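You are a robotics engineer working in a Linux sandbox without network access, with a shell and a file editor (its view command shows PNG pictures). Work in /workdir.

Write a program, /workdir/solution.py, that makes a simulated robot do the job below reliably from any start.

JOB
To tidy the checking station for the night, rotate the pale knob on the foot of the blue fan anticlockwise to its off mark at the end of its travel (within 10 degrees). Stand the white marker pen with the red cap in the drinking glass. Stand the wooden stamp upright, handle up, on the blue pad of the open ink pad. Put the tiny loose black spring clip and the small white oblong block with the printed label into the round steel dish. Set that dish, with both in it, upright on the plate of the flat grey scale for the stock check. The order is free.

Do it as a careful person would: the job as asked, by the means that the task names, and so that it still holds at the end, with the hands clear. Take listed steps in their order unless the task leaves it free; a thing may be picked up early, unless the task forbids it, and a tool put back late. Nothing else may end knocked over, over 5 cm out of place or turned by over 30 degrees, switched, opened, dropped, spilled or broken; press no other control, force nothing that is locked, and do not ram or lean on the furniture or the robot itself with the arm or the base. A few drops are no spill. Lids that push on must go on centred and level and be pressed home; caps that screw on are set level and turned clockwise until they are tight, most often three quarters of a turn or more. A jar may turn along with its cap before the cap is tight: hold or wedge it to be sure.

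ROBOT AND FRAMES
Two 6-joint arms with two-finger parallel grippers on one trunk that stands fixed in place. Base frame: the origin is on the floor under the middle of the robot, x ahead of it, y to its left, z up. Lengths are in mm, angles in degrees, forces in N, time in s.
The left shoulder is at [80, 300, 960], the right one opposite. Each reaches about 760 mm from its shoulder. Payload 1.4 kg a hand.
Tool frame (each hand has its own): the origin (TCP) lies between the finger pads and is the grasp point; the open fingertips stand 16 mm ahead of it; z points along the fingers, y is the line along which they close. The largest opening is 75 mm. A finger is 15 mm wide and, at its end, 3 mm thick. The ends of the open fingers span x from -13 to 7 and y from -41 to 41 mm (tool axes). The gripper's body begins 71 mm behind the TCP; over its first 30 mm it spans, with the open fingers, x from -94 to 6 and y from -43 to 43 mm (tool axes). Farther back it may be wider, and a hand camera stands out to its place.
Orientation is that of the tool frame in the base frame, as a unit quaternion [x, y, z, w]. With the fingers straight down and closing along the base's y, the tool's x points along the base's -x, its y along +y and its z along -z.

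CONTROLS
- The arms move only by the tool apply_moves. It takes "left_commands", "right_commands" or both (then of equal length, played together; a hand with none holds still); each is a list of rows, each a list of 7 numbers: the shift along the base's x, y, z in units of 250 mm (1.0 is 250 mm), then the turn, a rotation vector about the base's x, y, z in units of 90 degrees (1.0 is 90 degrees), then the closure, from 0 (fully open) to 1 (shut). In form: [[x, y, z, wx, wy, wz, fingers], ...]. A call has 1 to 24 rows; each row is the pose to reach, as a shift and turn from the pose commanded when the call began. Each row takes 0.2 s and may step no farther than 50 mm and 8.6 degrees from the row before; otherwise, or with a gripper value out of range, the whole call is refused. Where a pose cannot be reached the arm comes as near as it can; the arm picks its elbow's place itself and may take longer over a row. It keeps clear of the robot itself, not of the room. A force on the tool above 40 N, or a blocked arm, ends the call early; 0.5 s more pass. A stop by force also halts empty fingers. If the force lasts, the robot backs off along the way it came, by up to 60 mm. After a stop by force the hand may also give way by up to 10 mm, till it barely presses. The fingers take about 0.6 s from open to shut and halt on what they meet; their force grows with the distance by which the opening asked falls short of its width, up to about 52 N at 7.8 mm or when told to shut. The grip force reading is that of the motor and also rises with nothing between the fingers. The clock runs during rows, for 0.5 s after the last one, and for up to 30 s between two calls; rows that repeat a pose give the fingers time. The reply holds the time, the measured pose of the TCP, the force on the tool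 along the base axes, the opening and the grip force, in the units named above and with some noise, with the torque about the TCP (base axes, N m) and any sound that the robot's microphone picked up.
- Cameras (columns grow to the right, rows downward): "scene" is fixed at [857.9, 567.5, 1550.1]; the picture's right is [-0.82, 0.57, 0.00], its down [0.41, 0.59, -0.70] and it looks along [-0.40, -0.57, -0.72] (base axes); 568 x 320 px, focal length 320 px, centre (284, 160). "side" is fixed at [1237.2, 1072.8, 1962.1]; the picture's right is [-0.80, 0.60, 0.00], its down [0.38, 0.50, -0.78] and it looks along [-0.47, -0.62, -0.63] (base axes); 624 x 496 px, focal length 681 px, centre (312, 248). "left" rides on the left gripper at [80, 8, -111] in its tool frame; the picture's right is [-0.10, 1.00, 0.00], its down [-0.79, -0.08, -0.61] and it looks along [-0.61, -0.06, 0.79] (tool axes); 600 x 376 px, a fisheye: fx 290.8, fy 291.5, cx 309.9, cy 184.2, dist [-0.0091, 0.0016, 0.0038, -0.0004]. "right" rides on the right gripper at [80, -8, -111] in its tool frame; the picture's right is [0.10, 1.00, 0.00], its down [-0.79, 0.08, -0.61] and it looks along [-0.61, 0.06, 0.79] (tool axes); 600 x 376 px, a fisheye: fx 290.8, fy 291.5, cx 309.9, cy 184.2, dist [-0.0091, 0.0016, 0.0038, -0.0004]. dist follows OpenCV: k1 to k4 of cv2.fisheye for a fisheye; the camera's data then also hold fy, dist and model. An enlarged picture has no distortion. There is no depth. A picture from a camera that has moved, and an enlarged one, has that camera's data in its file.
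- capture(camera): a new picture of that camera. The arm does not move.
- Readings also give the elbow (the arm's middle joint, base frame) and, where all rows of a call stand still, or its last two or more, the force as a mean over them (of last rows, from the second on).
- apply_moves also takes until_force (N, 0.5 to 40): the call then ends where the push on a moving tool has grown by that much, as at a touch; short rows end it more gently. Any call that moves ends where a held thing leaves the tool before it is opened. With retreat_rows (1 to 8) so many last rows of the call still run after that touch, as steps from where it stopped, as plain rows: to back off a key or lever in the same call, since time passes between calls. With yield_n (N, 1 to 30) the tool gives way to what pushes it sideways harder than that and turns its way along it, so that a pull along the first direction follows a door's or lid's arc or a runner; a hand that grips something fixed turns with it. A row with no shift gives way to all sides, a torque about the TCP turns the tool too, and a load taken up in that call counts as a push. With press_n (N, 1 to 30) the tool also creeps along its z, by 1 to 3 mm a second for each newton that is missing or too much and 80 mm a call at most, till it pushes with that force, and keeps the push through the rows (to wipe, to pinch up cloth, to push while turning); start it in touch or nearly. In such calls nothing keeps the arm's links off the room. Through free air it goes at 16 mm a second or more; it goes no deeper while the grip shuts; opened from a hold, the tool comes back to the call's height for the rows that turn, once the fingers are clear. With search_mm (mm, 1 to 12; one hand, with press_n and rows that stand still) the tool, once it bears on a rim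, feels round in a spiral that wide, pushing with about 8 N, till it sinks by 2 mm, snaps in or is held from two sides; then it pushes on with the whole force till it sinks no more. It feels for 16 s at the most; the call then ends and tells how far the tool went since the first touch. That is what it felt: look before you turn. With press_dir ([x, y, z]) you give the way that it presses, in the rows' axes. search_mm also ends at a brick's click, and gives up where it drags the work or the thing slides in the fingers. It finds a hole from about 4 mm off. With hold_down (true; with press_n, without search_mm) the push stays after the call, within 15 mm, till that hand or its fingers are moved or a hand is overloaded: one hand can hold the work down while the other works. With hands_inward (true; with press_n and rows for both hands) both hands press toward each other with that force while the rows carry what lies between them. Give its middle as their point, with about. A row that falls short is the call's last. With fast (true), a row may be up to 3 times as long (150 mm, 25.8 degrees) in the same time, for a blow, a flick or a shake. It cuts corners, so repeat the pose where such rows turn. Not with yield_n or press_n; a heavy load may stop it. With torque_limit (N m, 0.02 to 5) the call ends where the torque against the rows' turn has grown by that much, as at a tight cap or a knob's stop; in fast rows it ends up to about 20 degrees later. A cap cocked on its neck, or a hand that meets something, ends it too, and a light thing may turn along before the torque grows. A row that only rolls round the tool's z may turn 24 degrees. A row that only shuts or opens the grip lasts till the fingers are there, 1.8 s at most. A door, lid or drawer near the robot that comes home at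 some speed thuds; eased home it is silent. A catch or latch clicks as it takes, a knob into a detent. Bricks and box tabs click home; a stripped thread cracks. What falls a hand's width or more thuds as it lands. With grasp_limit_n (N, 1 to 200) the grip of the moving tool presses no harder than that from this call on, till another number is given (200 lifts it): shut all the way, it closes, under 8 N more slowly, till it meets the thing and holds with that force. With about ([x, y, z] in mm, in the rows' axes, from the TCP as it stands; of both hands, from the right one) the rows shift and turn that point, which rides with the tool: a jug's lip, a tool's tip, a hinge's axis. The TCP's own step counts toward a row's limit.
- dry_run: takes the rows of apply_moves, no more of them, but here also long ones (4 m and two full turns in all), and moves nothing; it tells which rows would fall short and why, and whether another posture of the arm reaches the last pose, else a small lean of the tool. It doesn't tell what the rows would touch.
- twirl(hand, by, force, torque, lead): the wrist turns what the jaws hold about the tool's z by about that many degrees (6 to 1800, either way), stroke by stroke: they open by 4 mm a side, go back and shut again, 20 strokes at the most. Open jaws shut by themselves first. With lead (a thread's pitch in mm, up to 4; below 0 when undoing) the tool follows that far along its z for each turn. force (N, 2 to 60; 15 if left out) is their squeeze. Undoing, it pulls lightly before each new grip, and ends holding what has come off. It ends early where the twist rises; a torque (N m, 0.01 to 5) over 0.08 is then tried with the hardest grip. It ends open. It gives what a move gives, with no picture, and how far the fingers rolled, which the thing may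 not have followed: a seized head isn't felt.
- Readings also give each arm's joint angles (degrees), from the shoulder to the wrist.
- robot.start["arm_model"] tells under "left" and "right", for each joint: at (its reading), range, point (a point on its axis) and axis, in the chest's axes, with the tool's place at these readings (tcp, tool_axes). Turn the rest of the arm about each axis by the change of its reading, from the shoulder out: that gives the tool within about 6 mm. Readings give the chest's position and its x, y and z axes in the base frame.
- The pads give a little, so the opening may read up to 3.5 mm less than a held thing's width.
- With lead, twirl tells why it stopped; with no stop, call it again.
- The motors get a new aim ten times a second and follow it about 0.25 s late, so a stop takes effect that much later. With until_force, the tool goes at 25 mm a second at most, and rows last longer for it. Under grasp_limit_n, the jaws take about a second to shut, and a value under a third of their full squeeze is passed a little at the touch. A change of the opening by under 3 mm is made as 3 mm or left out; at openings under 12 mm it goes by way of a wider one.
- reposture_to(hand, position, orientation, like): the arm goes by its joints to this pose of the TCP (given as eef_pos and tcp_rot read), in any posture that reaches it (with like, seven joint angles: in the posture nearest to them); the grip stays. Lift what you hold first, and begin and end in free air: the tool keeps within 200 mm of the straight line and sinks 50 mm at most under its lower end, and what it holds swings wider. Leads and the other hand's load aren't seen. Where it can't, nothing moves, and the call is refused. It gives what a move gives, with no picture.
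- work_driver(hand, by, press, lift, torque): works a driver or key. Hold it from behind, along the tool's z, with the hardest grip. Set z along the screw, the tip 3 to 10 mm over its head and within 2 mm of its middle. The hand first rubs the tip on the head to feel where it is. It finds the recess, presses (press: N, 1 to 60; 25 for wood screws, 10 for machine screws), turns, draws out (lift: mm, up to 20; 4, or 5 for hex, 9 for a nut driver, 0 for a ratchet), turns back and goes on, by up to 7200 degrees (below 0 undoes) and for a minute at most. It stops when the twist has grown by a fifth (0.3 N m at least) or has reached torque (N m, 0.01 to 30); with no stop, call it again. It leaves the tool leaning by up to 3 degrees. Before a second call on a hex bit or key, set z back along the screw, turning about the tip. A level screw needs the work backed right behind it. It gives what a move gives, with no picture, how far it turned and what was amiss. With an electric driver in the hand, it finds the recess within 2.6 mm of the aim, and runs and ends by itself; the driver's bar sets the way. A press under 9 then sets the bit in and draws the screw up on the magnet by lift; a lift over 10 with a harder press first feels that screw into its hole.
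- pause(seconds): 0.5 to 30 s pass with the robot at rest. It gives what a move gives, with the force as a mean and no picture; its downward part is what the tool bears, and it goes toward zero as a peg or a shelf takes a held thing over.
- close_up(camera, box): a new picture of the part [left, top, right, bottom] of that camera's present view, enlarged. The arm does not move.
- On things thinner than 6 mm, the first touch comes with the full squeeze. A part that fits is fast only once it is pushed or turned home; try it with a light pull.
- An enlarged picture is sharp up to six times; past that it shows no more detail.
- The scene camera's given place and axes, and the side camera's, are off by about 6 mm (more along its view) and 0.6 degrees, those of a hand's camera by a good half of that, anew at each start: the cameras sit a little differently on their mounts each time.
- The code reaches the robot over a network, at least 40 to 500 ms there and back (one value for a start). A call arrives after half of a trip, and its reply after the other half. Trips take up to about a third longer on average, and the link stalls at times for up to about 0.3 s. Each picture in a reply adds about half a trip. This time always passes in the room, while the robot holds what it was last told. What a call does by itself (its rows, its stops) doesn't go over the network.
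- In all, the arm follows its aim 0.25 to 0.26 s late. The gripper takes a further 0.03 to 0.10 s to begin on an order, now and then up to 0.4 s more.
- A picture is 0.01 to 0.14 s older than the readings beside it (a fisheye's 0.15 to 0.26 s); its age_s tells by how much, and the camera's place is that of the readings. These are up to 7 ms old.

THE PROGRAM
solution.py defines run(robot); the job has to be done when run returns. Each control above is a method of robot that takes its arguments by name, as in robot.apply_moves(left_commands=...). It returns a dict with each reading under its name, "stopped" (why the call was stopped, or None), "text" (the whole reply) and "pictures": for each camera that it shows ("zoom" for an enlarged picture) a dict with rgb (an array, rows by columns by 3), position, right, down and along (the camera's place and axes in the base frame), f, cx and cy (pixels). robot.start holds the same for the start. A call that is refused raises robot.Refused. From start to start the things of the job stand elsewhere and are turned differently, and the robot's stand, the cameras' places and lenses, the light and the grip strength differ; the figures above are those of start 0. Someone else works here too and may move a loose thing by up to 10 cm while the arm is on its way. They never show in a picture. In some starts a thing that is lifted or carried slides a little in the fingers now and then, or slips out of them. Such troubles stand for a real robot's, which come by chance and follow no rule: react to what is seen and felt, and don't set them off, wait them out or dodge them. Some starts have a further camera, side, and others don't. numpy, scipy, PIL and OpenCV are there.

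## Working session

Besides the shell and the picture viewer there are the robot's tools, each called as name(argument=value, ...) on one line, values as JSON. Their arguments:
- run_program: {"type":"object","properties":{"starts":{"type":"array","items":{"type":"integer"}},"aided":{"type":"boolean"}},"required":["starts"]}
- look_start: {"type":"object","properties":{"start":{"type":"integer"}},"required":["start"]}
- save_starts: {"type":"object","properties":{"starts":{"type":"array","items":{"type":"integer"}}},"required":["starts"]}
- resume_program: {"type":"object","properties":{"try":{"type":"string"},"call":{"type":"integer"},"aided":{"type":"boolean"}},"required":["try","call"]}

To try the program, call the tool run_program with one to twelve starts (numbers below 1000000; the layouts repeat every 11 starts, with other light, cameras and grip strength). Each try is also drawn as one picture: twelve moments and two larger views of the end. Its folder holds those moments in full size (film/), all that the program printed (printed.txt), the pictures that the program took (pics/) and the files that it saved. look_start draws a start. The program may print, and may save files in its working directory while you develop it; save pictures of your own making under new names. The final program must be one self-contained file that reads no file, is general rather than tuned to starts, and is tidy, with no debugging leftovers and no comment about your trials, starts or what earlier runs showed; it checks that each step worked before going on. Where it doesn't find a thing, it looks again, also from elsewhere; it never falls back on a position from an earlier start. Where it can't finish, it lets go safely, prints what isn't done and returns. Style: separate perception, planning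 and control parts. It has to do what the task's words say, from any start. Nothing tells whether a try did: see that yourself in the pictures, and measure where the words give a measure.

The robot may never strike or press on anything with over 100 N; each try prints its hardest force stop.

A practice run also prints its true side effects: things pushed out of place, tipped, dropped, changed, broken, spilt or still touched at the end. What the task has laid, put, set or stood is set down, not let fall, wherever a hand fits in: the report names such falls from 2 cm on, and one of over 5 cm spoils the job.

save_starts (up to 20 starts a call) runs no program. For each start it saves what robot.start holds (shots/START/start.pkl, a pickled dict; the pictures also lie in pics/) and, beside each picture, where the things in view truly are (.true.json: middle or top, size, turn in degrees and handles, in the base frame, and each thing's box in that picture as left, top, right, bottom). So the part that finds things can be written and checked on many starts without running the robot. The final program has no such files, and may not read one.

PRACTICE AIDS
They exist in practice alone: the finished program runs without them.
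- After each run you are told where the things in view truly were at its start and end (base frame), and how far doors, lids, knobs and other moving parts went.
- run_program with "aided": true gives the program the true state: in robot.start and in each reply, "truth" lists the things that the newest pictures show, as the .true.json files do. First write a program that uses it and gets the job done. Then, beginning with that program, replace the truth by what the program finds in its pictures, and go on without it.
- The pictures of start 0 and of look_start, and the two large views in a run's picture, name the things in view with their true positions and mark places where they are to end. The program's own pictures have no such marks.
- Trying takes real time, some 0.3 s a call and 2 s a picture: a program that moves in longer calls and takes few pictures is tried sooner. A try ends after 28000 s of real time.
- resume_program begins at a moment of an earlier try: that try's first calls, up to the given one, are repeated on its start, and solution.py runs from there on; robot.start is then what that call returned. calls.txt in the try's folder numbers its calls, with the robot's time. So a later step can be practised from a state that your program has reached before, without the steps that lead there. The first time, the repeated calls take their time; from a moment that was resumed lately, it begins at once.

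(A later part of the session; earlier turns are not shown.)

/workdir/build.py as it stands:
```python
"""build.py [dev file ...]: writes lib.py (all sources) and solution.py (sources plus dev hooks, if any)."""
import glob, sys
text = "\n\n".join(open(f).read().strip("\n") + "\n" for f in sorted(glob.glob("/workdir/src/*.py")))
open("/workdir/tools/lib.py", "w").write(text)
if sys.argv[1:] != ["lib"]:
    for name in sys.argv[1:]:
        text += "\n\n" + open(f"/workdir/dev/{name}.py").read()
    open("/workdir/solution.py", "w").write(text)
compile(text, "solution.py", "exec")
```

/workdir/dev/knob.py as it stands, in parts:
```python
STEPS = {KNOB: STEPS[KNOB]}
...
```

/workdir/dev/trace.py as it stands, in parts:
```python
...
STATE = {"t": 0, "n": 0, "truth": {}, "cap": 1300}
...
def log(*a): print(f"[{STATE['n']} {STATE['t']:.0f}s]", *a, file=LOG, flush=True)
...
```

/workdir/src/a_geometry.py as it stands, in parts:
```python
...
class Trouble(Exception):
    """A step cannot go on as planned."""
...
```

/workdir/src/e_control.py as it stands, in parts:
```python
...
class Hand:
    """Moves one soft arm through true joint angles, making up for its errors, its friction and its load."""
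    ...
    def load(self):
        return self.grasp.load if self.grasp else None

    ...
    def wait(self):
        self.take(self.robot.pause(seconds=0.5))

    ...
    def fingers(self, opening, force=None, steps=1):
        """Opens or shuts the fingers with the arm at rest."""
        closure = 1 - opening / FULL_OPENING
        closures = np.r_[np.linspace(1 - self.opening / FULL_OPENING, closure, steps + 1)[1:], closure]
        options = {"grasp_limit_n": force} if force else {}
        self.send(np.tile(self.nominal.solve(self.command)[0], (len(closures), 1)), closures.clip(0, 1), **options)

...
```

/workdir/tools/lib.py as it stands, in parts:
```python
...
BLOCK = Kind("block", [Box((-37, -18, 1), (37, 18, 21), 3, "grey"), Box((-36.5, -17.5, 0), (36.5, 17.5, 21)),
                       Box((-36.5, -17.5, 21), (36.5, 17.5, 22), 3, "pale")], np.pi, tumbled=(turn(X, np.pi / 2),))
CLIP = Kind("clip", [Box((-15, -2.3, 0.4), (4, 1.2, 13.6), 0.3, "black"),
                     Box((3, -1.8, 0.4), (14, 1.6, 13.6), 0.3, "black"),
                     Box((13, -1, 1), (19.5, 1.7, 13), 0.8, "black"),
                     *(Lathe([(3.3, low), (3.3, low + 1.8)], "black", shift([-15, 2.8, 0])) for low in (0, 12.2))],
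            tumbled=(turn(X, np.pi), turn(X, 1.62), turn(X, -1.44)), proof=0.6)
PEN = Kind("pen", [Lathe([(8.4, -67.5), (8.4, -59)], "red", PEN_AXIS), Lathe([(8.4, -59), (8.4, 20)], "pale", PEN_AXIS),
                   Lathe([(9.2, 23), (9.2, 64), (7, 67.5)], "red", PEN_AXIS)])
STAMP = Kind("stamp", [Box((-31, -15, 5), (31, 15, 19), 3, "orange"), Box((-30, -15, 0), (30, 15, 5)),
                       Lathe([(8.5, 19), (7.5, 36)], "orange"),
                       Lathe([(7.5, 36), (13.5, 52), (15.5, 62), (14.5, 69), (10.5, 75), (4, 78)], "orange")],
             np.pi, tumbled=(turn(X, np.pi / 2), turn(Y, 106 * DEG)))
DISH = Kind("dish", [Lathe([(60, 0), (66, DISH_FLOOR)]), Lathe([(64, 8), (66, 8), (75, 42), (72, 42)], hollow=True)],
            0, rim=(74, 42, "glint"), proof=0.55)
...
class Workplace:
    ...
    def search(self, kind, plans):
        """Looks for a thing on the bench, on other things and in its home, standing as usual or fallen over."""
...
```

View /workdir/v/m.png

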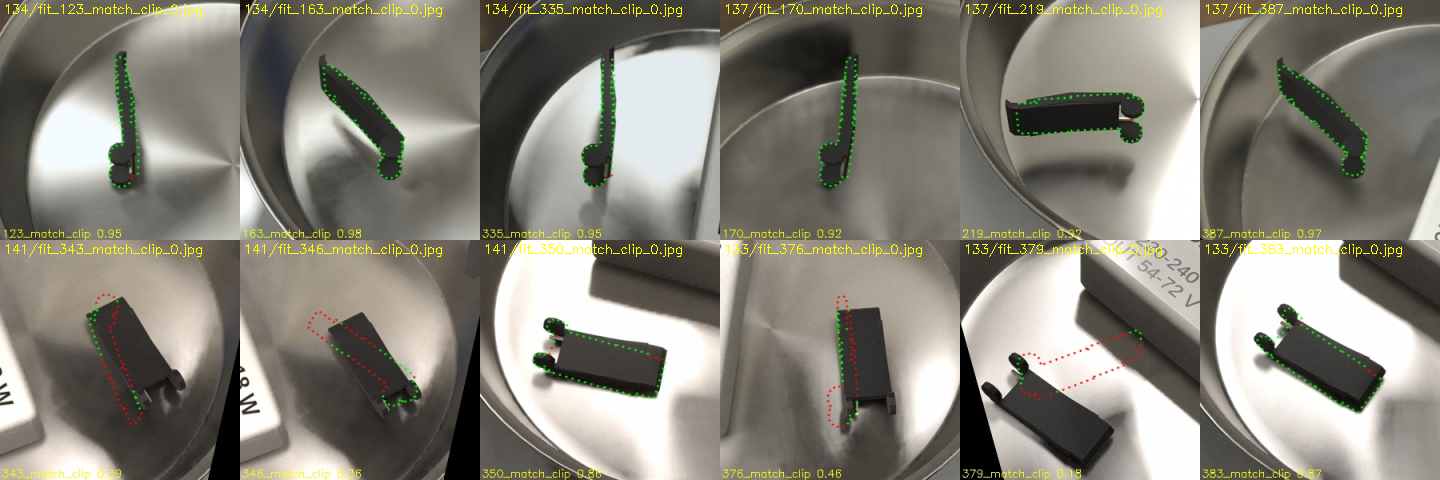

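```bash
cd /workdir && grep -H "REPLY" runs/0*/log.txt | grep -v "REPLY [a-z_]* None \[\]" | grep -vi "click" | sed -E 's/runs\///; s/\/log.txt//' | cut -c1-230 | head -40; echo; grep -H "fit_load" runs/02*/log.txt runs/019*/log.txt | python -c "
import sys,re,numpy as np
for l in sys.stdin:
    m=re.search(r'in tool \[(.*?)\] \[(.*?)\]',l); a=np.array(m.group(1).split(),float); b=np.array(m.group(2).split(),float)
    if np.linalg.norm(a)>9 or np.linalg.norm(b)>12: print(l[5:17],re.search(r'\[\d+ \d+s\] fit_load \w+',l).group(0),re.search(r'q[0-9.]+',l).group(0),a,b)
" | head -40
```

```text
010_start104:[164 291s]   REPLY apply_moves stopped in row 1 (right hand): the force on the tool changed by as much as was asked; the commanded pose now lies on the row's line, as far along as the tool got ["stopped in row 1 (righ
010_start105:[142 231s]   REPLY apply_moves stopped in row 1 (right hand): the force on the tool changed by as much as was asked; the commanded pose now lies on the row's line, as far along as the tool got ["stopped in row 1 (righ
010_start112:[168 273s]   REPLY apply_moves stopped in row 1 (right hand): the force on the tool changed by as much as was asked; the commanded pose now lies on the row's line, as far along as the tool got ["stopped in row 1 (righ
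012_start101:[409 556s]   REPLY apply_moves stopped in row 7 (left hand): the held thing left the tool; the commanded pose is now the measured one ['stopped in row 7 (left hand): the held thing left the tool; the commanded pose is

019_start122 [156 299s] fit_load dish q0.85 [-2.7  1.9 13.5] [-0.9  1.3 -3.6]
019_start123 [140 251s] fit_load dish q0.77 [-0.6  2.9 10.4] [-1.8 -0.9 -1.4]
019_start124 [200 433s] fit_load block q0.71 [ 5.6 -0.1  6.7] [ 1.3 15.6  1.3]
```

```bash
cd /workdir && cat dev/knob.py; cat > dev/slip.py <<'E'
START = int(os.getcwd().rsplit("start", 1)[1])
VICTIM = (STAMP, PEN, DISH, BLOCK, CLIP)[START % 5]
SLIP = {"done": False}
_follow = Hand.follow
def follow(h, path, *a, **k):
    if h.load and h.load.kind is VICTIM and not SLIP["done"] and inspect.currentframe().f_back.f_code.co_name == "travel":
        SLIP["done"] = True
        share = (0.15, 0.5, 0.8)[START % 3]
        _follow(h, path[:max(int(len(path) * share), 2)], *a, **k)
        log("SLIP at", (h.pose @ h.load.pose)[:3, 3])
        h.fingers(h.grasp.width + 14); h.wait(); h.fingers(0.0)
        h.command, h.stopped = h.read_pose, True
        raise Trouble("test slip")
    return _follow(h, path, *a, **k)
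Hand.follow = follow
for step in list(STEPS):
    if step is not VICTIM and not (step is DISH and VICTIM is BLOCK) and not (step is CLIP and VICTIM is DISH): del STEPS[step]
if DISH not in STEPS or CLIP not in STEPS: clip_goes_first = lambda *a: False
STATE["cap"] = 900
E
python build.py trace slip
```

```text
STEPS = {KNOB: STEPS[KNOB]}
STATE["cap"] = 420
Job.PASSES = 1
clip_goes_first = lambda *a: False
```

run_program(starts=[145,146,147,148,149,150,151,152,153,154,155,156], aided=true)

```text
start 145: the program ran to its end; ended at 226 s after 113 calls; force stops 0; side effects: none; picture: runs/021_start145/film.png
truly, at the start (base frame, mm): desk fan speed dial middle [743.0, -177.0, 807.0], turned to 80.0 degrees (shut 0.0, open 120.0); marker pen middle [441.0, 243.0, 769.0], turned 105.0 degrees; tumbler middle [703.0, 211.0, 806.0], turned -75.0 degrees; crate stand middle [152.0, 1865.0, 305.0], turned -90.0 degrees; rubber stamp middle [590.0, 257.0, 799.0], turned -87.0 degrees; ink pad top [476.0, 97.0, 774.0], turned -118.0 degrees; spare clip middle [652.0, -50.0, 767.0], turned -90.0 degrees; steel parts dish middle [430.0, -318.0, 781.0], turned -11.0 degrees; LED driver middle [563.0, -317.0, 771.0], turned 84.0 degrees; check scale pan top [503.0, -100.0, 778.0], turned -90.0 degrees; check scale tare button middle [399.0, -155.0, 779.0], slid to -0.0 (shut 0.0, open 2.0); check scale middle [485.0, -100.0, 769.0], turned -90.0 degrees; ink pad middle [508.0, 80.0, 768.0], turned -118.0 degrees; spring clip middle [683.0, 423.0, 783.0], turned to -0.0 degrees (shut 0.0, open 145.0); downlight housing middle [665.0, 500.0, 780.0], turned -77.0 degrees; housing's polybag middle [682.0, 488.0, 775.0]
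truly, at the end (base frame, mm): desk fan speed dial middle [743.0, -177.0, 807.0], turned to 80.0 degrees (shut 0.0, open 120.0); marker pen middle [441.0, 243.0, 769.0], turned 105.0 degrees; tumbler middle [703.0, 211.0, 806.0], turned -75.0 degrees; crate stand middle [152.0, 1865.0, 305.0], turned -90.0 degrees; rubber stamp middle [476.0, 98.0, 813.0], turned -117.0 degrees; ink pad top [476.0, 97.0, 774.0], turned -118.0 degrees; spare clip middle [652.0, -50.0, 767.0], turned -90.0 degrees; steel parts dish middle [430.0, -318.0, 781.0], turned -11.0 degrees; LED driver middle [563.0, -317.0, 771.0], turned 84.0 degrees; check scale pan top [503.0, -100.0, 778.0], turned -90.0 degrees; check scale tare button middle [399.0, -155.0, 779.0], slid to -0.0 (shut 0.0, open 2.0)
truly, parts that move: desk fan speed dial turns from 0 (shut) to 120 (open) degrees: 80 at the start, 80 to 80 on the way, 80 at the end; check scale tare button slides from 0 (shut) to 2 (open) mm: -0 at the start, -0 to -0 on the way, -0 at the end; spring clip turns from 0 (shut) to 145 (open) degrees: -0 at the start, -0 to -0 on the way, -0 at the end; desk fan vanes turns from 0 (shut) to 180 (open) degrees: 25913.6 at the start, 25913.6 to 140508 on the way, 140508 at the end; clear key slides from 0 (shut) to 7 (open) mm: -0 at the start, -0 to -0 on the way, -0 at the end; spring clip turns from 0 (shut) to 145 (open) degrees: -0 at the start, -0 to -0 on the way, -0 at the end; spring clip turns from 0 (shut) to 145 (open) degrees: -0 at the start, -0 to -0 on the way, -0 at the end; count key slides from 0 (shut) to 7 (open) mm: -0 at the start, -0 to -0 on the way, -0 at the end
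131s stamp: test slip

start 146: the program ran to its end; ended at 405 s after 183 calls; force stops 0; side effects: marker on the floor; picture: runs/021_start146/film.png
truly, at the start (base frame, mm): desk fan speed dial middle [693.0, -127.0, 807.0], turned to 80.0 degrees (shut 0.0, open 120.0); marker pen middle [326.0, 126.0, 769.0], turned -87.0 degrees; tumbler middle [596.0, 286.0, 806.0], turned -65.0 degrees; rubber stamp middle [473.0, 303.0, 799.0], turned -21.0 degrees; ink pad top [424.0, 136.0, 774.0], turned -72.0 degrees; spare clip middle [602.0, 0.0, 767.0], turned -90.0 degrees; steel parts dish middle [423.0, -282.0, 781.0], turned -89.0 degrees; LED driver middle [550.0, -230.0, 771.0], turned -90.0 degrees; check scale pan top [453.0, -50.0, 778.0], turned -90.0 degrees; ink pad middle [459.0, 147.0, 768.0], turned -72.0 degrees; check scale tare button middle [349.0, -105.0, 779.0], slid to -0.0 (shut 0.0, open 2.0); check scale middle [435.0, -50.0, 769.0], turned -90.0 degrees; spring clip middle [633.0, 473.0, 783.0], turned to -0.0 degrees (shut 0.0, open 145.0); downlight housing middle [615.0, 550.0, 780.0], turned -77.0 degrees; housing's polybag middle [632.0, 538.0, 775.0]; desk fan middle [733.0, -184.0, 959.0], turned -145.0 degrees
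truly, at the end (base frame, mm): desk fan speed dial middle [693.0, -127.0, 807.0], turned to 80.0 degrees (shut 0.0, open 120.0); marker pen middle [516.0, 68.0, 9.0], turned -119.0 degrees; tumbler middle [596.0, 286.0, 806.0], turned -65.0 degrees; rubber stamp middle [473.0, 303.0, 799.0], turned -21.0 degrees; ink pad top [424.0, 136.0, 774.0], turned -72.0 degrees; spare clip middle [602.0, 0.0, 767.0], turned -90.0 degrees; steel parts dish middle [423.0, -282.0, 781.0], turned -89.0 degrees; LED driver middle [550.0, -230.0, 771.0], turned -90.0 degrees; check scale pan top [453.0, -50.0, 778.0], turned -90.0 degrees; check scale tare button middle [349.0, -105.0, 779.0], slid to -0.0 (shut 0.0, open 2.0); ink pad middle [459.0, 147.0, 768.0], turned -72.0 degrees
truly, parts that move: desk fan speed dial turns from 0 (shut) to 120 (open) degrees: 80 at the start, 80 to 80 on the way, 80 at the end; check scale tare button slides from 0 (shut) to 2 (open) mm: -0 at the start, -0 to -0 on the way, -0 at the end; spring clip turns from 0 (shut) to 145 (open) degrees: -0 at the start, -0 to -0 on the way, -0 at the end; desk fan vanes turns from 0 (shut) to 180 (open) degrees: 25736.7 at the start, 25736.7 to 1.02083e+06 on the way, 1.02083e+06 at the end; clear key slides from 0 (shut) to 7 (open) mm: -0 at the start, -0 to -0 on the way, -0 at the end; count key slides from 0 (shut) to 7 (open) mm: -0 at the start, -0 to -0 on the way, -0 at the end; spring clip turns from 0 (shut) to 145 (open) degrees: -0 at the start, -0 to -0 on the way, -0 at the end; spring clip turns from 0 (shut) to 145 (open) degrees: -0 at the start, -0 to -0 on the way, -0 at the end
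124s pen: test slip
144s pen: the pen is not where it was
194s pen: the pen is nowhere to be seen
267s pen: the pen is nowhere to be seen
332s pen: the pen is nowhere to be seen
402s pen: the pen is nowhere to be seen
402s pen: the pen is nowhere to be seen
402s pen: the pen is nowhere to be seen
Not done: stand the pen in the glass (the pen is nowhere to be seen).

start 147: the program ran to its end; ended at 330 s after 149 calls; force stops 0; side effects: none; picture: runs/021_start147/film.png
truly, at the start (base frame, mm): desk fan speed dial middle [743.0, -127.0, 807.0], turned to 80.0 degrees (shut 0.0, open 120.0); marker pen middle [380.0, 170.0, 769.0], turned -90.0 degrees; tumbler middle [690.0, 154.0, 806.0], turned -74.0 degrees; rubber stamp middle [622.0, 328.0, 799.0], turned -152.0 degrees; ink pad top [521.0, 163.0, 774.0], turned -20.0 degrees; spare clip middle [652.0, 0.0, 767.0], turned -90.0 degrees; steel parts dish middle [475.0, -278.0, 781.0], turned -99.0 degrees; LED driver middle [600.0, -230.0, 771.0], turned -90.0 degrees; check scale pan top [503.0, -50.0, 778.0], turned -90.0 degrees; ink pad middle [533.0, 197.0, 768.0], turned -20.0 degrees; check scale tare button middle [399.0, -105.0, 779.0], slid to -0.0 (shut 0.0, open 2.0); check scale middle [485.0, -50.0, 769.0], turned -90.0 degrees; spring clip middle [683.0, 473.0, 783.0], turned to -0.0 degrees (shut 0.0, open 145.0); downlight housing middle [665.0, 550.0, 780.0], turned -77.0 degrees; housing's polybag middle [682.0, 538.0, 775.0]; desk fan middle [783.0, -184.0, 959.0], turned -145.0 degrees
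truly, at the end (base frame, mm): desk fan speed dial middle [743.0, -127.0, 807.0], turned to 80.0 degrees (shut 0.0, open 120.0); marker pen middle [380.0, 170.0, 769.0], turned -90.0 degrees; tumbler middle [690.0, 154.0, 806.0], turned -74.0 degrees; rubber stamp middle [622.0, 328.0, 799.0], turned -152.0 degrees; ink pad top [521.0, 163.0, 774.0], turned -20.0 degrees; spare clip middle [476.0, -56.0, 795.0], turned -30.0 degrees; steel parts dish middle [500.0, -49.0, 799.0], turned -73.0 degrees; LED driver middle [600.0, -230.0, 771.0], turned -90.0 degrees; check scale pan top [503.0, -50.0, 778.0], turned -90.0 degrees; check scale tare button middle [399.0, -105.0, 779.0], slid to -0.0 (shut 0.0, open 2.0)
truly, parts that move: desk fan speed dial turns from 0 (shut) to 120 (open) degrees: 80 at the start, 80 to 80 on the way, 80 at the end; check scale tare button slides from 0 (shut) to 2 (open) mm: -0 at the start, -0 to -0 on the way, -0 at the end; spring clip turns from 0 (shut) to 145 (open) degrees: -0 at the start, -0 to -0 on the way, -0 at the end; desk fan vanes turns from 0 (shut) to 180 (open) degrees: 25812.5 at the start, 25812.5 to 837422 on the way, 837422 at the end; clear key slides from 0 (shut) to 7 (open) mm: -0 at the start, -0 to -0 on the way, -0 at the end; spring clip turns from 0 (shut) to 145 (open) degrees: -0 at the start, -0 to -0 on the way, -0 at the end; spring clip turns from 0 (shut) to 145 (open) degrees: -0 at the start, -0 to -0 on the way, -0 at the end; count key slides from 0 (shut) to 7 (open) mm: -0 at the start, -0 to -0 on the way, -0 at the end
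220s dish: test slip

start 148: the program ran to its end; ended at 248 s after 152 calls; force stops 0; side effects: none; picture: runs/021_start148/film.png
truly, at the start (base frame, mm): desk fan speed dial middle [743.0, -127.0, 807.0], turned to 80.0 degrees (shut 0.0, open 120.0); marker pen middle [426.0, 263.0, 769.0], turned -143.0 degrees; tumbler middle [672.0, 127.0, 806.0], turned 114.0 degrees; rubber stamp middle [439.0, 363.0, 799.0], turned -65.0 degrees; ink pad top [443.0, 116.0, 774.0], turned -76.0 degrees; spare clip middle [652.0, 0.0, 767.0], turned -90.0 degrees; steel parts dish middle [470.0, -282.0, 781.0], turned 75.0 degrees; LED driver middle [600.0, -230.0, 771.0], turned -90.0 degrees; check scale pan top [503.0, -50.0, 778.0], turned -90.0 degrees; check scale tare button middle [399.0, -105.0, 779.0], slid to -0.0 (shut 0.0, open 2.0); ink pad middle [478.0, 125.0, 768.0], turned -76.0 degrees; check scale middle [485.0, -50.0, 769.0], turned -90.0 degrees; spring clip middle [683.0, 473.0, 783.0], turned to -0.0 degrees (shut 0.0, open 145.0); downlight housing middle [665.0, 550.0, 780.0], turned -77.0 degrees; housing's polybag middle [682.0, 538.0, 775.0]; desk fan middle [783.0, -184.0, 959.0], turned -145.0 degrees
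truly, at the end (base frame, mm): desk fan speed dial middle [743.0, -127.0, 807.0], turned to 80.0 degrees (shut 0.0, open 120.0); marker pen middle [426.0, 263.0, 769.0], turned -143.0 degrees; tumbler middle [672.0, 127.0, 806.0], turned 114.0 degrees; rubber stamp middle [439.0, 363.0, 799.0], turned -65.0 degrees; ink pad top [443.0, 116.0, 774.0], turned -76.0 degrees; spare clip middle [652.0, 0.0, 767.0], turned -90.0 degrees; steel parts dish middle [502.0, -50.0, 799.0], turned 104.0 degrees; LED driver middle [503.0, -62.0, 803.0], turned 138.0 degrees; check scale pan top [503.0, -50.0, 778.0], turned -90.0 degrees; check scale tare button middle [399.0, -105.0, 779.0], slid to -0.0 (shut 0.0, open 2.0); ink pad middle [478.0, 125.0, 768.0], turned -76.0 degrees
truly, parts that move: desk fan speed dial turns from 0 (shut) to 120 (open) degrees: 80 at the start, 80 to 80 on the way, 80 at the end; check scale tare button slides from 0 (shut) to 2 (open) mm: -0 at the start, -0 to -0 on the way, -0 at the end; spring clip turns from 0 (shut) to 145 (open) degrees: -0 at the start, -0 to -0 on the way, -0 at the end; desk fan vanes turns from 0 (shut) to 180 (open) degrees: 26545.6 at the start, 26545.6 to 628237 on the way, 628237 at the end; clear key slides from 0 (shut) to 7 (open) mm: -0 at the start, -0 to -0 on the way, -0 at the end; spring clip turns from 0 (shut) to 145 (open) degrees: -0 at the start, -0 to -0 on the way, -0 at the end; spring clip turns from 0 (shut) to 145 (open) degrees: -0 at the start, -0 to -0 on the way, -0 at the end; count key slides from 0 (shut) to 7 (open) mm: -0 at the start, -0 to -0 on the way, -0 at the end
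166s block: test slip

start 149: the program ran to its end; ended at 197 s after 96 calls; force stops 0; side effects: spare clip was let fall 4 cm into its place; picture: runs/021_start149/film.png
truly, at the start (base frame, mm): desk fan speed dial middle [693.0, -277.0, 807.0], turned to 80.0 degrees (shut 0.0, open 120.0); marker pen middle [330.0, 20.0, 769.0], turned -90.0 degrees; tumbler middle [620.0, 123.0, 806.0], turned 99.0 degrees; rubber stamp middle [328.0, 184.0, 799.0], turned -111.0 degrees; ink pad top [431.0, 54.0, 774.0], turned -89.0 degrees; spare clip middle [602.0, -150.0, 767.0], turned -90.0 degrees; steel parts dish middle [376.0, -414.0, 781.0], turned -113.0 degrees; LED driver middle [527.0, -369.0, 771.0], turned -94.0 degrees; check scale pan top [453.0, -200.0, 778.0], turned -90.0 degrees; check scale tare button middle [349.0, -255.0, 779.0], slid to -0.0 (shut 0.0, open 2.0); check scale middle [435.0, -200.0, 769.0], turned -90.0 degrees; spring clip middle [633.0, 323.0, 783.0], turned to -0.0 degrees (shut 0.0, open 145.0); downlight housing middle [615.0, 400.0, 780.0], turned -77.0 degrees; housing's polybag middle [632.0, 388.0, 775.0]; ink pad middle [467.0, 55.0, 768.0], turned -89.0 degrees; clear key middle [676.0, -179.0, 818.0], slid to -0.0 (shut 0.0, open 7.0)
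truly, at the end (base frame, mm): desk fan speed dial middle [693.0, -277.0, 807.0], turned to 80.0 degrees (shut 0.0, open 120.0); marker pen middle [330.0, 20.0, 769.0], turned -90.0 degrees; tumbler middle [620.0, 123.0, 806.0], turned 99.0 degrees; rubber stamp middle [328.0, 184.0, 799.0], turned -111.0 degrees; ink pad top [431.0, 54.0, 774.0], turned -89.0 degrees; spare clip middle [578.0, -156.0, 762.0], turned -70.0 degrees; steel parts dish middle [376.0, -414.0, 781.0], turned -113.0 degrees; LED driver middle [527.0, -369.0, 771.0], turned -94.0 degrees; check scale pan top [453.0, -200.0, 778.0], turned -90.0 degrees; check scale tare button middle [349.0, -255.0, 779.0], slid to -0.0 (shut 0.0, open 2.0); check scale middle [435.0, -200.0, 769.0], turned -90.0 degrees; downlight housing middle [615.0, 400.0, 780.0], turned -77.0 degrees
truly, parts that move: desk fan speed dial turns from 0 (shut) to 120 (open) degrees: 80 at the start, 80 to 80 on the way, 80 at the end; check scale tare button slides from 0 (shut) to 2 (open) mm: -0 at the start, -0 to -0 on the way, -0 at the end; spring clip turns from 0 (shut) to 145 (open) degrees: -0 at the start, -0 to -0 on the way, -0 at the end; clear key slides from 0 (shut) to 7 (open) mm: -0 at the start, -0 to -0 on the way, -0 at the end; count key slides from 0 (shut) to 7 (open) mm: -0 at the start, -0 to -0 on the way, -0 at the end; desk fan vanes turns from 0 (shut) to 180 (open) degrees: 25559.7 at the start, 25559.7 to 500750 on the way, 500750 at the end; spring clip turns from 0 (shut) to 145 (open) degrees: -0 at the start, -0 to -0 on the way, -0 at the end; spring clip turns from 0 (shut) to 145 (open) degrees: -0 at the start, -0 to -0 on the way, -0 at the end
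125s clip: test slip
167s clip: there is no way to bring the clip to the dish
171s clip: there is no way to bring the clip to the dish
175s clip: there is no way to bring the clip to the dish
178s clip: there is no way to bring the clip to the dish
182s clip: there is no way to bring the clip to the dish
186s clip: there is no way to bring the clip to the dish
190s clip: there is no way to bring the clip to the dish
Not done: put the clip in the dish (there is no way to bring the clip to the dish).

start 150: the program ran to its end; ended at 187 s after 102 calls; force stops 0; side effects: none; picture: runs/021_start150/film.png
truly, at the start (base frame, mm): desk fan speed dial middle [693.0, -77.0, 807.0], turned to 80.0 degrees (shut 0.0, open 120.0); marker pen middle [331.0, 203.0, 769.0], turned 90.0 degrees; tumbler middle [657.0, 307.0, 806.0], turned 109.0 degrees; rubber stamp middle [430.0, 383.0, 799.0], turned 63.0 degrees; ink pad top [482.0, 243.0, 774.0], turned 135.0 degrees; spare clip middle [602.0, 50.0, 767.0], turned -90.0 degrees; steel parts dish middle [426.0, -201.0, 781.0], turned -163.0 degrees; LED driver middle [550.0, -180.0, 771.0], turned -90.0 degrees; check scale pan top [453.0, 0.0, 778.0], turned -90.0 degrees; ink pad middle [456.0, 217.0, 768.0], turned 135.0 degrees; check scale tare button middle [349.0, -55.0, 779.0], slid to -0.0 (shut 0.0, open 2.0); check scale middle [435.0, 0.0, 769.0], turned -90.0 degrees; spring clip middle [633.0, 523.0, 783.0], turned to -0.0 degrees (shut 0.0, open 145.0); desk fan middle [733.0, -134.0, 959.0], turned -145.0 degrees; count key middle [676.0, 55.0, 818.0], slid to -0.0 (shut 0.0, open 7.0); downlight housing middle [615.0, 600.0, 780.0], turned -77.0 degrees
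truly, at the end (base frame, mm): desk fan speed dial middle [693.0, -77.0, 807.0], turned to 80.0 degrees (shut 0.0, open 120.0); marker pen middle [331.0, 203.0, 769.0], turned 90.0 degrees; tumbler middle [657.0, 307.0, 806.0], turned 109.0 degrees; rubber stamp middle [479.0, 243.0, 813.0], turned -44.0 degrees; ink pad top [482.0, 243.0, 774.0], turned 135.0 degrees; spare clip middle [602.0, 50.0, 767.0], turned -90.0 degrees; steel parts dish middle [426.0, -201.0, 781.0], turned -163.0 degrees; LED driver middle [550.0, -180.0, 771.0], turned -90.0 degrees; check scale pan top [453.0, 0.0, 778.0], turned -90.0 degrees; ink pad middle [456.0, 217.0, 768.0], turned 135.0 degrees
truly, parts that move: desk fan speed dial turns from 0 (shut) to 120 (open) degrees: 80 at the start, 80 to 80 on the way, 80 at the end; check scale tare button slides from 0 (shut) to 2 (open) mm: -0 at the start, -0 to -0 on the way, -0 at the end; spring clip turns from 0 (shut) to 145 (open) degrees: -0 at the start, -0 to -0 on the way, -0 at the end; count key slides from 0 (shut) to 7 (open) mm: -0 at the start, -0 to -0 on the way, -0 at the end; desk fan vanes turns from 0 (shut) to 180 (open) degrees: 25155.3 at the start, 25155.3 to 129462 on the way, 129462 at the end; clear key slides from 0 (shut) to 7 (open) mm: -0 at the start, -0 to -0 on the way, -0 at the end; spring clip turns from 0 (shut) to 145 (open) degrees: -0 at the start, -0 to -0 on the way, -0 at the end; spring clip turns from 0 (shut) to 145 (open) degrees: -0 at the start, -0 to -0 on the way, -0 at the end
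112s stamp: test slip

start 151: the program ran to its end; ended at 232 s after 111 calls; force stops 0; side effects: none; picture: runs/021_start151/film.png
truly, at the start (base frame, mm): desk fan speed dial middle [693.0, -127.0, 807.0], turned to 80.0 degrees (shut 0.0, open 120.0); marker pen middle [344.0, 185.0, 769.0], turned -89.0 degrees; tumbler middle [649.0, 173.0, 806.0], turned 131.0 degrees; rubber stamp middle [404.0, 238.0, 799.0], turned -71.0 degrees; ink pad top [512.0, 267.0, 774.0], turned -172.0 degrees; spare clip middle [602.0, 0.0, 767.0], turned -90.0 degrees; steel parts dish middle [416.0, -281.0, 781.0], turned -178.0 degrees; LED driver middle [550.0, -230.0, 771.0], turned -90.0 degrees; check scale pan top [453.0, -50.0, 778.0], turned -90.0 degrees; ink pad middle [517.0, 231.0, 768.0], turned -172.0 degrees; check scale tare button middle [349.0, -105.0, 779.0], slid to -0.0 (shut 0.0, open 2.0); check scale middle [435.0, -50.0, 769.0], turned -90.0 degrees; spring clip middle [633.0, 473.0, 783.0], turned to -0.0 degrees (shut 0.0, open 145.0); downlight housing middle [615.0, 550.0, 780.0], turned -77.0 degrees; housing's polybag middle [632.0, 538.0, 775.0]; desk fan middle [733.0, -184.0, 959.0], turned -145.0 degrees
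truly, at the end (base frame, mm): desk fan speed dial middle [693.0, -127.0, 807.0], turned to 80.0 degrees (shut 0.0, open 120.0); marker pen middle [655.0, 170.0, 840.0], turned 4.0 degrees; tumbler middle [649.0, 173.0, 806.0], turned 131.0 degrees; rubber stamp middle [404.0, 238.0, 799.0], turned -71.0 degrees; ink pad top [512.0, 267.0, 774.0], turned -172.0 degrees; spare clip middle [602.0, 0.0, 767.0], turned -90.0 degrees; steel parts dish middle [416.0, -281.0, 781.0], turned -178.0 degrees; LED driver middle [550.0, -230.0, 771.0], turned -90.0 degrees; check scale pan top [453.0, -50.0, 778.0], turned -90.0 degrees; check scale tare button middle [349.0, -105.0, 779.0], slid to -0.0 (shut 0.0, open 2.0); ink pad middle [517.0, 231.0, 768.0], turned -172.0 degrees; downlight housing middle [615.0, 550.0, 780.0], turned -77.0 degrees
truly, parts that move: desk fan speed dial turns from 0 (shut) to 120 (open) degrees: 80 at the start, 80 to 80 on the way, 80 at the end; check scale tare button slides from 0 (shut) to 2 (open) mm: -0 at the start, -0 to -0 on the way, -0 at the end; spring clip turns from 0 (shut) to 145 (open) degrees: -0 at the start, -0 to -0 on the way, -0 at the end; desk fan vanes turns from 0 (shut) to 180 (open) degrees: 25787.2 at the start, 25787.2 to 469804 on the way, 469804 at the end; clear key slides from 0 (shut) to 7 (open) mm: -0 at the start, -0 to -0 on the way, -0 at the end; count key slides from 0 (shut) to 7 (open) mm: -0 at the start, -0 to -0 on the way, -0 at the end; spring clip turns from 0 (shut) to 145 (open) degrees: -0 at the start, -0 to -0 on the way, -0 at the end; spring clip turns from 0 (shut) to 145 (open) degrees: -0 at the start, -0 to -0 on the way, -0 at the end
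124s pen: test slip

start 152: the program ran to its end; ended at 335 s after 180 calls; force stops 0; side effects: none; picture: runs/021_start152/film.png
truly, at the start (base frame, mm): desk fan speed dial middle [743.0, -127.0, 807.0], turned to 80.0 degrees (shut 0.0, open 120.0); marker pen middle [403.0, 222.0, 769.0], turned 176.0 degrees; tumbler middle [706.0, 227.0, 806.0], turned -94.0 degrees; rubber stamp middle [528.0, 265.0, 799.0], turned 54.0 degrees; ink pad top [464.0, 130.0, 774.0], turned -90.0 degrees; spare clip middle [652.0, 0.0, 767.0], turned -90.0 degrees; steel parts dish middle [463.0, -280.0, 781.0], turned -74.0 degrees; LED driver middle [600.0, -230.0, 771.0], turned -90.0 degrees; check scale pan top [503.0, -50.0, 778.0], turned -90.0 degrees; ink pad middle [500.0, 130.0, 768.0], turned -90.0 degrees; check scale tare button middle [399.0, -105.0, 779.0], slid to -0.0 (shut 0.0, open 2.0); check scale middle [485.0, -50.0, 769.0], turned -90.0 degrees; spring clip middle [683.0, 473.0, 783.0], turned to -0.0 degrees (shut 0.0, open 145.0); downlight housing middle [665.0, 550.0, 780.0], turned -77.0 degrees; housing's polybag middle [682.0, 538.0, 775.0]; desk fan middle [783.0, -184.0, 959.0], turned -145.0 degrees
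truly, at the end (base frame, mm): desk fan speed dial middle [743.0, -127.0, 807.0], turned to 80.0 degrees (shut 0.0, open 120.0); marker pen middle [403.0, 222.0, 769.0], turned 176.0 degrees; tumbler middle [706.0, 227.0, 806.0], turned -94.0 degrees; rubber stamp middle [528.0, 265.0, 799.0], turned 54.0 degrees; ink pad top [464.0, 130.0, 774.0], turned -90.0 degrees; spare clip middle [493.0, -5.0, 795.0], turned 11.0 degrees; steel parts dish middle [502.0, -51.0, 799.0], turned -54.0 degrees; LED driver middle [600.0, -230.0, 771.0], turned -90.0 degrees; check scale pan top [503.0, -50.0, 778.0], turned -90.0 degrees; check scale tare button middle [399.0, -105.0, 779.0], slid to -0.0 (shut 0.0, open 2.0); ink pad middle [500.0, 130.0, 768.0], turned -90.0 degrees
truly, parts that move: desk fan speed dial turns from 0 (shut) to 120 (open) degrees: 80 at the start, 80 to 80 on the way, 80 at the end; check scale tare button slides from 0 (shut) to 2 (open) mm: -0 at the start, -0 to -0 on the way, -0 at the end; spring clip turns from 0 (shut) to 145 (open) degrees: -0 at the start, -0 to -0 on the way, -0 at the end; desk fan vanes turns from 0 (shut) to 180 (open) degrees: 25610.3 at the start, 25610.3 to 847830 on the way, 847830 at the end; clear key slides from 0 (shut) to 7 (open) mm: -0 at the start, -0 to -0 on the way, -0 at the end; spring clip turns from 0 (shut) to 145 (open) degrees: -0 at the start, -0 to -0 on the way, -0 at the end; spring clip turns from 0 (shut) to 145 (open) degrees: -0 at the start, -0 to -0 on the way, -0 at the end; count key slides from 0 (shut) to 7 (open) mm: -0 at the start, -0 to -0 on the way, -0 at the end
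100s clip: the clip is no longer where it was
235s dish: test slip

start 153: the program ran to its end; ended at 346 s after 196 calls; force stops 0; side effects: none; picture: runs/021_start153/film.png
truly, at the start (base frame, mm): desk fan speed dial middle [693.0, -77.0, 807.0], turned to 80.0 degrees (shut 0.0, open 120.0); marker pen middle [329.0, 178.0, 769.0], turned -106.0 degrees; tumbler middle [647.0, 281.0, 806.0], turned 79.0 degrees; rubber stamp middle [553.0, 313.0, 799.0], turned -29.0 degrees; ink pad top [493.0, 160.0, 774.0], turned 82.0 degrees; spare clip middle [602.0, 50.0, 767.0], turned -90.0 degrees; steel parts dish middle [381.0, -210.0, 781.0], turned 50.0 degrees; LED driver middle [550.0, -180.0, 771.0], turned -90.0 degrees; check scale pan top [453.0, 0.0, 778.0], turned -90.0 degrees; ink pad middle [457.0, 165.0, 768.0], turned 82.0 degrees; check scale tare button middle [349.0, -55.0, 779.0], slid to -0.0 (shut 0.0, open 2.0); check scale middle [435.0, 0.0, 769.0], turned -90.0 degrees; spring clip middle [633.0, 523.0, 783.0], turned to -0.0 degrees (shut 0.0, open 145.0); desk fan middle [733.0, -134.0, 959.0], turned -145.0 degrees; count key middle [676.0, 55.0, 818.0], slid to -0.0 (shut 0.0, open 7.0); downlight housing middle [615.0, 600.0, 780.0], turned -77.0 degrees
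truly, at the end (base frame, mm): desk fan speed dial middle [693.0, -77.0, 807.0], turned to 80.0 degrees (shut 0.0, open 120.0); marker pen middle [329.0, 178.0, 769.0], turned -106.0 degrees; tumbler middle [647.0, 281.0, 806.0], turned 79.0 degrees; rubber stamp middle [553.0, 313.0, 799.0], turned -29.0 degrees; ink pad top [493.0, 160.0, 774.0], turned 82.0 degrees; spare clip middle [602.0, 50.0, 767.0], turned -90.0 degrees; steel parts dish middle [451.0, 0.0, 799.0], turned 64.0 degrees; LED driver middle [440.0, -11.0, 803.0], turned 121.0 degrees; check scale pan top [453.0, 0.0, 778.0], turned -90.0 degrees; ink pad middle [457.0, 165.0, 768.0], turned 82.0 degrees; check scale tare button middle [349.0, -55.0, 779.0], slid to -0.0 (shut 0.0, open 2.0)
truly, parts that move: desk fan speed dial turns from 0 (shut) to 120 (open) degrees: 80 at the start, 80 to 80 on the way, 80 at the end; check scale tare button slides from 0 (shut) to 2 (open) mm: -0 at the start, -0 to -0 on the way, -0 at the end; spring clip turns from 0 (shut) to 145 (open) degrees: -0 at the start, -0 to -0 on the way, -0 at the end; count key slides from 0 (shut) to 7 (open) mm: -0 at the start, -0 to -0 on the way, -0 at the end; desk fan vanes turns from 0 (shut) to 180 (open) degrees: 26318.1 at the start, 26318.1 to 878750 on the way, 878750 at the end; clear key slides from 0 (shut) to 7 (open) mm: -0 at the start, -0 to -0 on the way, -0 at the end; spring clip turns from 0 (shut) to 145 (open) degrees: -0 at the start, -0 to -0 on the way, -0 at the end; spring clip turns from 0 (shut) to 145 (open) degrees: -0 at the start, -0 to -0 on the way, -0 at the end
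163s block: the block is no longer where it was
237s block: test slip

start 154: the program ran to its end; ended at 232 s after 106 calls; force stops 0; side effects: spare clip was let fall 3 cm into its place; picture: runs/021_start154/film.png
truly, at the start (base frame, mm): desk fan speed dial middle [743.0, -77.0, 807.0], turned to 80.0 degrees (shut 0.0, open 120.0); marker pen middle [411.0, 337.0, 769.0], turned -64.0 degrees; tumbler middle [580.0, 290.0, 806.0], turned -95.0 degrees; rubber stamp middle [568.0, 406.0, 799.0], turned -4.0 degrees; ink pad top [464.0, 180.0, 774.0], turned -90.0 degrees; spare clip middle [652.0, 50.0, 767.0], turned -90.0 degrees; steel parts dish middle [439.0, -225.0, 781.0], turned -134.0 degrees; LED driver middle [600.0, -180.0, 771.0], turned -90.0 degrees; check scale pan top [503.0, 0.0, 778.0], turned -90.0 degrees; ink pad middle [500.0, 180.0, 768.0], turned -90.0 degrees; check scale tare button middle [399.0, -55.0, 779.0], slid to -0.0 (shut 0.0, open 2.0); check scale middle [485.0, 0.0, 769.0], turned -90.0 degrees; spring clip middle [683.0, 523.0, 783.0], turned to -0.0 degrees (shut 0.0, open 145.0); count key middle [726.0, 55.0, 818.0], slid to -0.0 (shut 0.0, open 7.0); desk fan middle [783.0, -134.0, 959.0], turned -145.0 degrees; downlight housing middle [665.0, 600.0, 780.0], turned -77.0 degrees
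truly, at the end (base frame, mm): desk fan speed dial middle [743.0, -77.0, 807.0], turned to 80.0 degrees (shut 0.0, open 120.0); marker pen middle [411.0, 337.0, 769.0], turned -64.0 degrees; tumbler middle [580.0, 290.0, 806.0], turned -95.0 degrees; crate stand middle [152.0, 1965.0, 305.0], turned -90.0 degrees; rubber stamp middle [568.0, 406.0, 799.0], turned -4.0 degrees; ink pad top [464.0, 180.0, 774.0], turned -90.0 degrees; spare clip middle [636.0, 48.0, 763.0], turned -37.0 degrees; steel parts dish middle [439.0, -225.0, 781.0], turned -134.0 degrees; LED driver middle [600.0, -180.0, 771.0], turned -90.0 degrees; check scale pan top [503.0, 0.0, 778.0], turned -90.0 degrees; ink pad middle [500.0, 180.0, 768.0], turned -90.0 degrees
truly, parts that move: desk fan speed dial turns from 0 (shut) to 120 (open) degrees: 80 at the start, 80 to 80 on the way, 80 at the end; check scale tare button slides from 0 (shut) to 2 (open) mm: -0 at the start, -0 to -0 on the way, -0 at the end; spring clip turns from 0 (shut) to 145 (open) degrees: -0 at the start, -0 to -0 on the way, -0 at the end; count key slides from 0 (shut) to 7 (open) mm: -0 at the start, -0 to -0 on the way, -0 at the end; desk fan vanes turns from 0 (shut) to 180 (open) degrees: 25660.9 at the start, 25660.9 to 471442 on the way, 471442 at the end; spring clip turns from 0 (shut) to 145 (open) degrees: -0 at the start, -0 to -0 on the way, -0 at the end; spring clip turns from 0 (shut) to 145 (open) degrees: -0 at the start, -0 to -0 on the way, -0 at the end; clear key slides from 0 (shut) to 7 (open) mm: -0 at the start, -0 to -0 on the way, -0 at the end
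150s clip: test slip
193s clip: there is no way to bring the clip to the dish
200s clip: there is no way to bring the clip to the dish
205s clip: there is no way to bring the clip to the dish
210s clip: there is no way to bring the clip to the dish
214s clip: there is no way to bring the clip to the dish
219s clip: there is no way to bring the clip to the dish
224s clip: there is no way to bring the clip to the dish
Not done: put the clip in the dish (there is no way to bring the clip to the dish).

start 155: the program ran to its end; ended at 684 s after 306 calls; force stops 0; side effects: stamp tipped; stamp was dropped, not set down; rubber stamp was let fall 4 cm into its place; picture: runs/021_start155/film.png
truly, at the start (base frame, mm): desk fan speed dial middle [743.0, -127.0, 807.0], turned to 80.0 degrees (shut 0.0, open 120.0); marker pen middle [410.0, 225.0, 769.0], turned -171.0 degrees; tumbler middle [702.0, 205.0, 806.0], turned -127.0 degrees; rubber stamp middle [528.0, 242.0, 799.0], turned -83.0 degrees; ink pad top [481.0, 113.0, 774.0], turned -88.0 degrees; spare clip middle [652.0, 0.0, 767.0], turned -90.0 degrees; steel parts dish middle [428.0, -282.0, 781.0], turned 170.0 degrees; LED driver middle [572.0, -198.0, 771.0], turned 103.0 degrees; check scale pan top [503.0, -50.0, 778.0], turned -90.0 degrees; check scale tare button middle [399.0, -105.0, 779.0], slid to -0.0 (shut 0.0, open 2.0); ink pad middle [517.0, 114.0, 768.0], turned -88.0 degrees; check scale middle [485.0, -50.0, 769.0], turned -90.0 degrees; spring clip middle [683.0, 473.0, 783.0], turned to -0.0 degrees (shut 0.0, open 145.0); downlight housing middle [665.0, 550.0, 780.0], turned -77.0 degrees; housing's polybag middle [682.0, 538.0, 775.0]; desk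 fan middle [783.0, -184.0, 959.0], turned -145.0 degrees
truly, at the end (base frame, mm): desk fan speed dial middle [743.0, -127.0, 807.0], turned to 80.0 degrees (shut 0.0, open 120.0); marker pen middle [410.0, 225.0, 769.0], turned -171.0 degrees; tumbler middle [702.0, 205.0, 806.0], turned -127.0 degrees; rubber stamp middle [423.0, 118.0, 783.0], turned -79.0 degrees; ink pad top [481.0, 113.0, 774.0], turned -88.0 degrees; spare clip middle [652.0, 0.0, 767.0], turned -90.0 degrees; steel parts dish middle [428.0, -282.0, 781.0], turned 170.0 degrees; LED driver middle [572.0, -198.0, 771.0], turned 103.0 degrees; check scale pan top [503.0, -50.0, 778.0], turned -90.0 degrees; check scale tare button middle [399.0, -105.0, 779.0], slid to -0.0 (shut 0.0, open 2.0)
truly, parts that move: desk fan speed dial turns from 0 (shut) to 120 (open) degrees: 80 at the start, 80 to 80 on the way, 80 at the end; check scale tare button slides from 0 (shut) to 2 (open) mm: -0 at the start, -0 to -0 on the way, -0 at the end; spring clip turns from 0 (shut) to 145 (open) degrees: -0 at the start, -0 to -0 on the way, -0 at the end; desk fan vanes turns from 0 (shut) to 180 (open) degrees: 25711.4 at the start, 25711.4 to 1.66731e+06 on the way, 1.66731e+06 at the end; clear key slides from 0 (shut) to 7 (open) mm: -0 at the start, -0 to -0 on the way, -0 at the end; spring clip turns from 0 (shut) to 145 (open) degrees: -0 at the start, -0 to -0 on the way, -0 at the end; spring clip turns from 0 (shut) to 145 (open) degrees: -0 at the start, -0 to -0 on the way, -0 at the end; count key slides from 0 (shut) to 7 (open) mm: -0 at the start, -0 to -0 on the way, -0 at the end
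127s stamp: test slip
176s stamp: the stamp is no longer where it was
204s stamp: the stamp is no longer where it was
237s stamp: the stamp is no longer where it was
270s stamp: the stamp is no longer where it was
300s stamp: the stamp is no longer where it was
338s stamp: the stamp is no longer where it was
372s stamp: the stamp is no longer where it was
409s stamp: the stamp is no longer where it was
445s stamp: the stamp is no longer where it was
482s stamp: the stamp is no longer where it was
520s stamp: the stamp is no longer where it was
558s stamp: the stamp is no longer where it was
596s stamp: the stamp is no longer where it was
635s stamp: the stamp is no longer where it was
675s stamp: the stamp is no longer where it was
Not done: stand the stamp on the ink pad (the stamp is no longer where it was).

start 156: the program ran to its end; ended at 255 s after 140 calls; force stops 0; side effects: none; picture: runs/021_start156/film.png
truly, at the start (base frame, mm): desk fan speed dial middle [743.0, -177.0, 807.0], turned to 80.0 degrees (shut 0.0, open 120.0); marker pen middle [441.0, 243.0, 769.0], turned 105.0 degrees; tumbler middle [703.0, 211.0, 806.0], turned -75.0 degrees; rubber stamp middle [590.0, 257.0, 799.0], turned -87.0 degrees; ink pad top [476.0, 97.0, 774.0], turned -118.0 degrees; spare clip middle [652.0, -50.0, 767.0], turned -90.0 degrees; steel parts dish middle [430.0, -318.0, 781.0], turned -11.0 degrees; LED driver middle [563.0, -317.0, 771.0], turned 84.0 degrees; check scale pan top [503.0, -100.0, 778.0], turned -90.0 degrees; check scale tare button middle [399.0, -155.0, 779.0], slid to -0.0 (shut 0.0, open 2.0); check scale middle [485.0, -100.0, 769.0], turned -90.0 degrees; ink pad middle [508.0, 80.0, 768.0], turned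 -118.0 degrees; spring clip middle [683.0, 423.0, 783.0], turned to -0.0 degrees (shut 0.0, open 145.0); downlight housing middle [665.0, 500.0, 780.0], turned -77.0 degrees; housing's polybag middle [682.0, 488.0, 775.0]; spring clip middle [647.0, 577.0, 783.0], turned to -0.0 degrees (shut 0.0, open 145.0)
truly, at the end (base frame, mm): desk fan speed dial middle [743.0, -177.0, 807.0], turned to 80.0 degrees (shut 0.0, open 120.0); marker pen middle [708.0, 209.0, 840.0], turned 113.0 degrees; tumbler middle [703.0, 211.0, 806.0], turned -75.0 degrees; rubber stamp middle [590.0, 257.0, 799.0], turned -87.0 degrees; ink pad top [476.0, 97.0, 774.0], turned -118.0 degrees; spare clip middle [652.0, -50.0, 767.0], turned -90.0 degrees; steel parts dish middle [430.0, -318.0, 781.0], turned -11.0 degrees; LED driver middle [563.0, -317.0, 771.0], turned 84.0 degrees; check scale pan top [503.0, -100.0, 778.0], turned -90.0 degrees; check scale tare button middle [399.0, -155.0, 779.0], slid to -0.0 (shut 0.0, open 2.0)
truly, parts that move: desk fan speed dial turns from 0 (shut) to 120 (open) degrees: 80 at the start, 80 to 80 on the way, 80 at the end; check scale tare button slides from 0 (shut) to 2 (open) mm: -0 at the start, -0 to -0 on the way, -0 at the end; spring clip turns from 0 (shut) to 145 (open) degrees: -0 at the start, -0 to -0 on the way, -0 at the end; spring clip turns from 0 (shut) to 145 (open) degrees: -0 at the start, -0 to -0 on the way, -0 at the end; desk fan vanes turns from 0 (shut) to 180 (open) degrees: 25559.7 at the start, 25559.7 to 129235 on the way, 129235 at the end; clear key slides from 0 (shut) to 7 (open) mm: -0 at the start, -0 to -0 on the way, -0 at the end; count key slides from 0 (shut) to 7 (open) mm: -0 at the start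, -0 to -0 on the way, -0 at the end; spring clip turns from 0 (shut) to 145 (open) degrees: -0 at the start, -0 to -0 on the way, -0 at the end
96s pen: the pen is no longer where it was
144s pen: test slip
```

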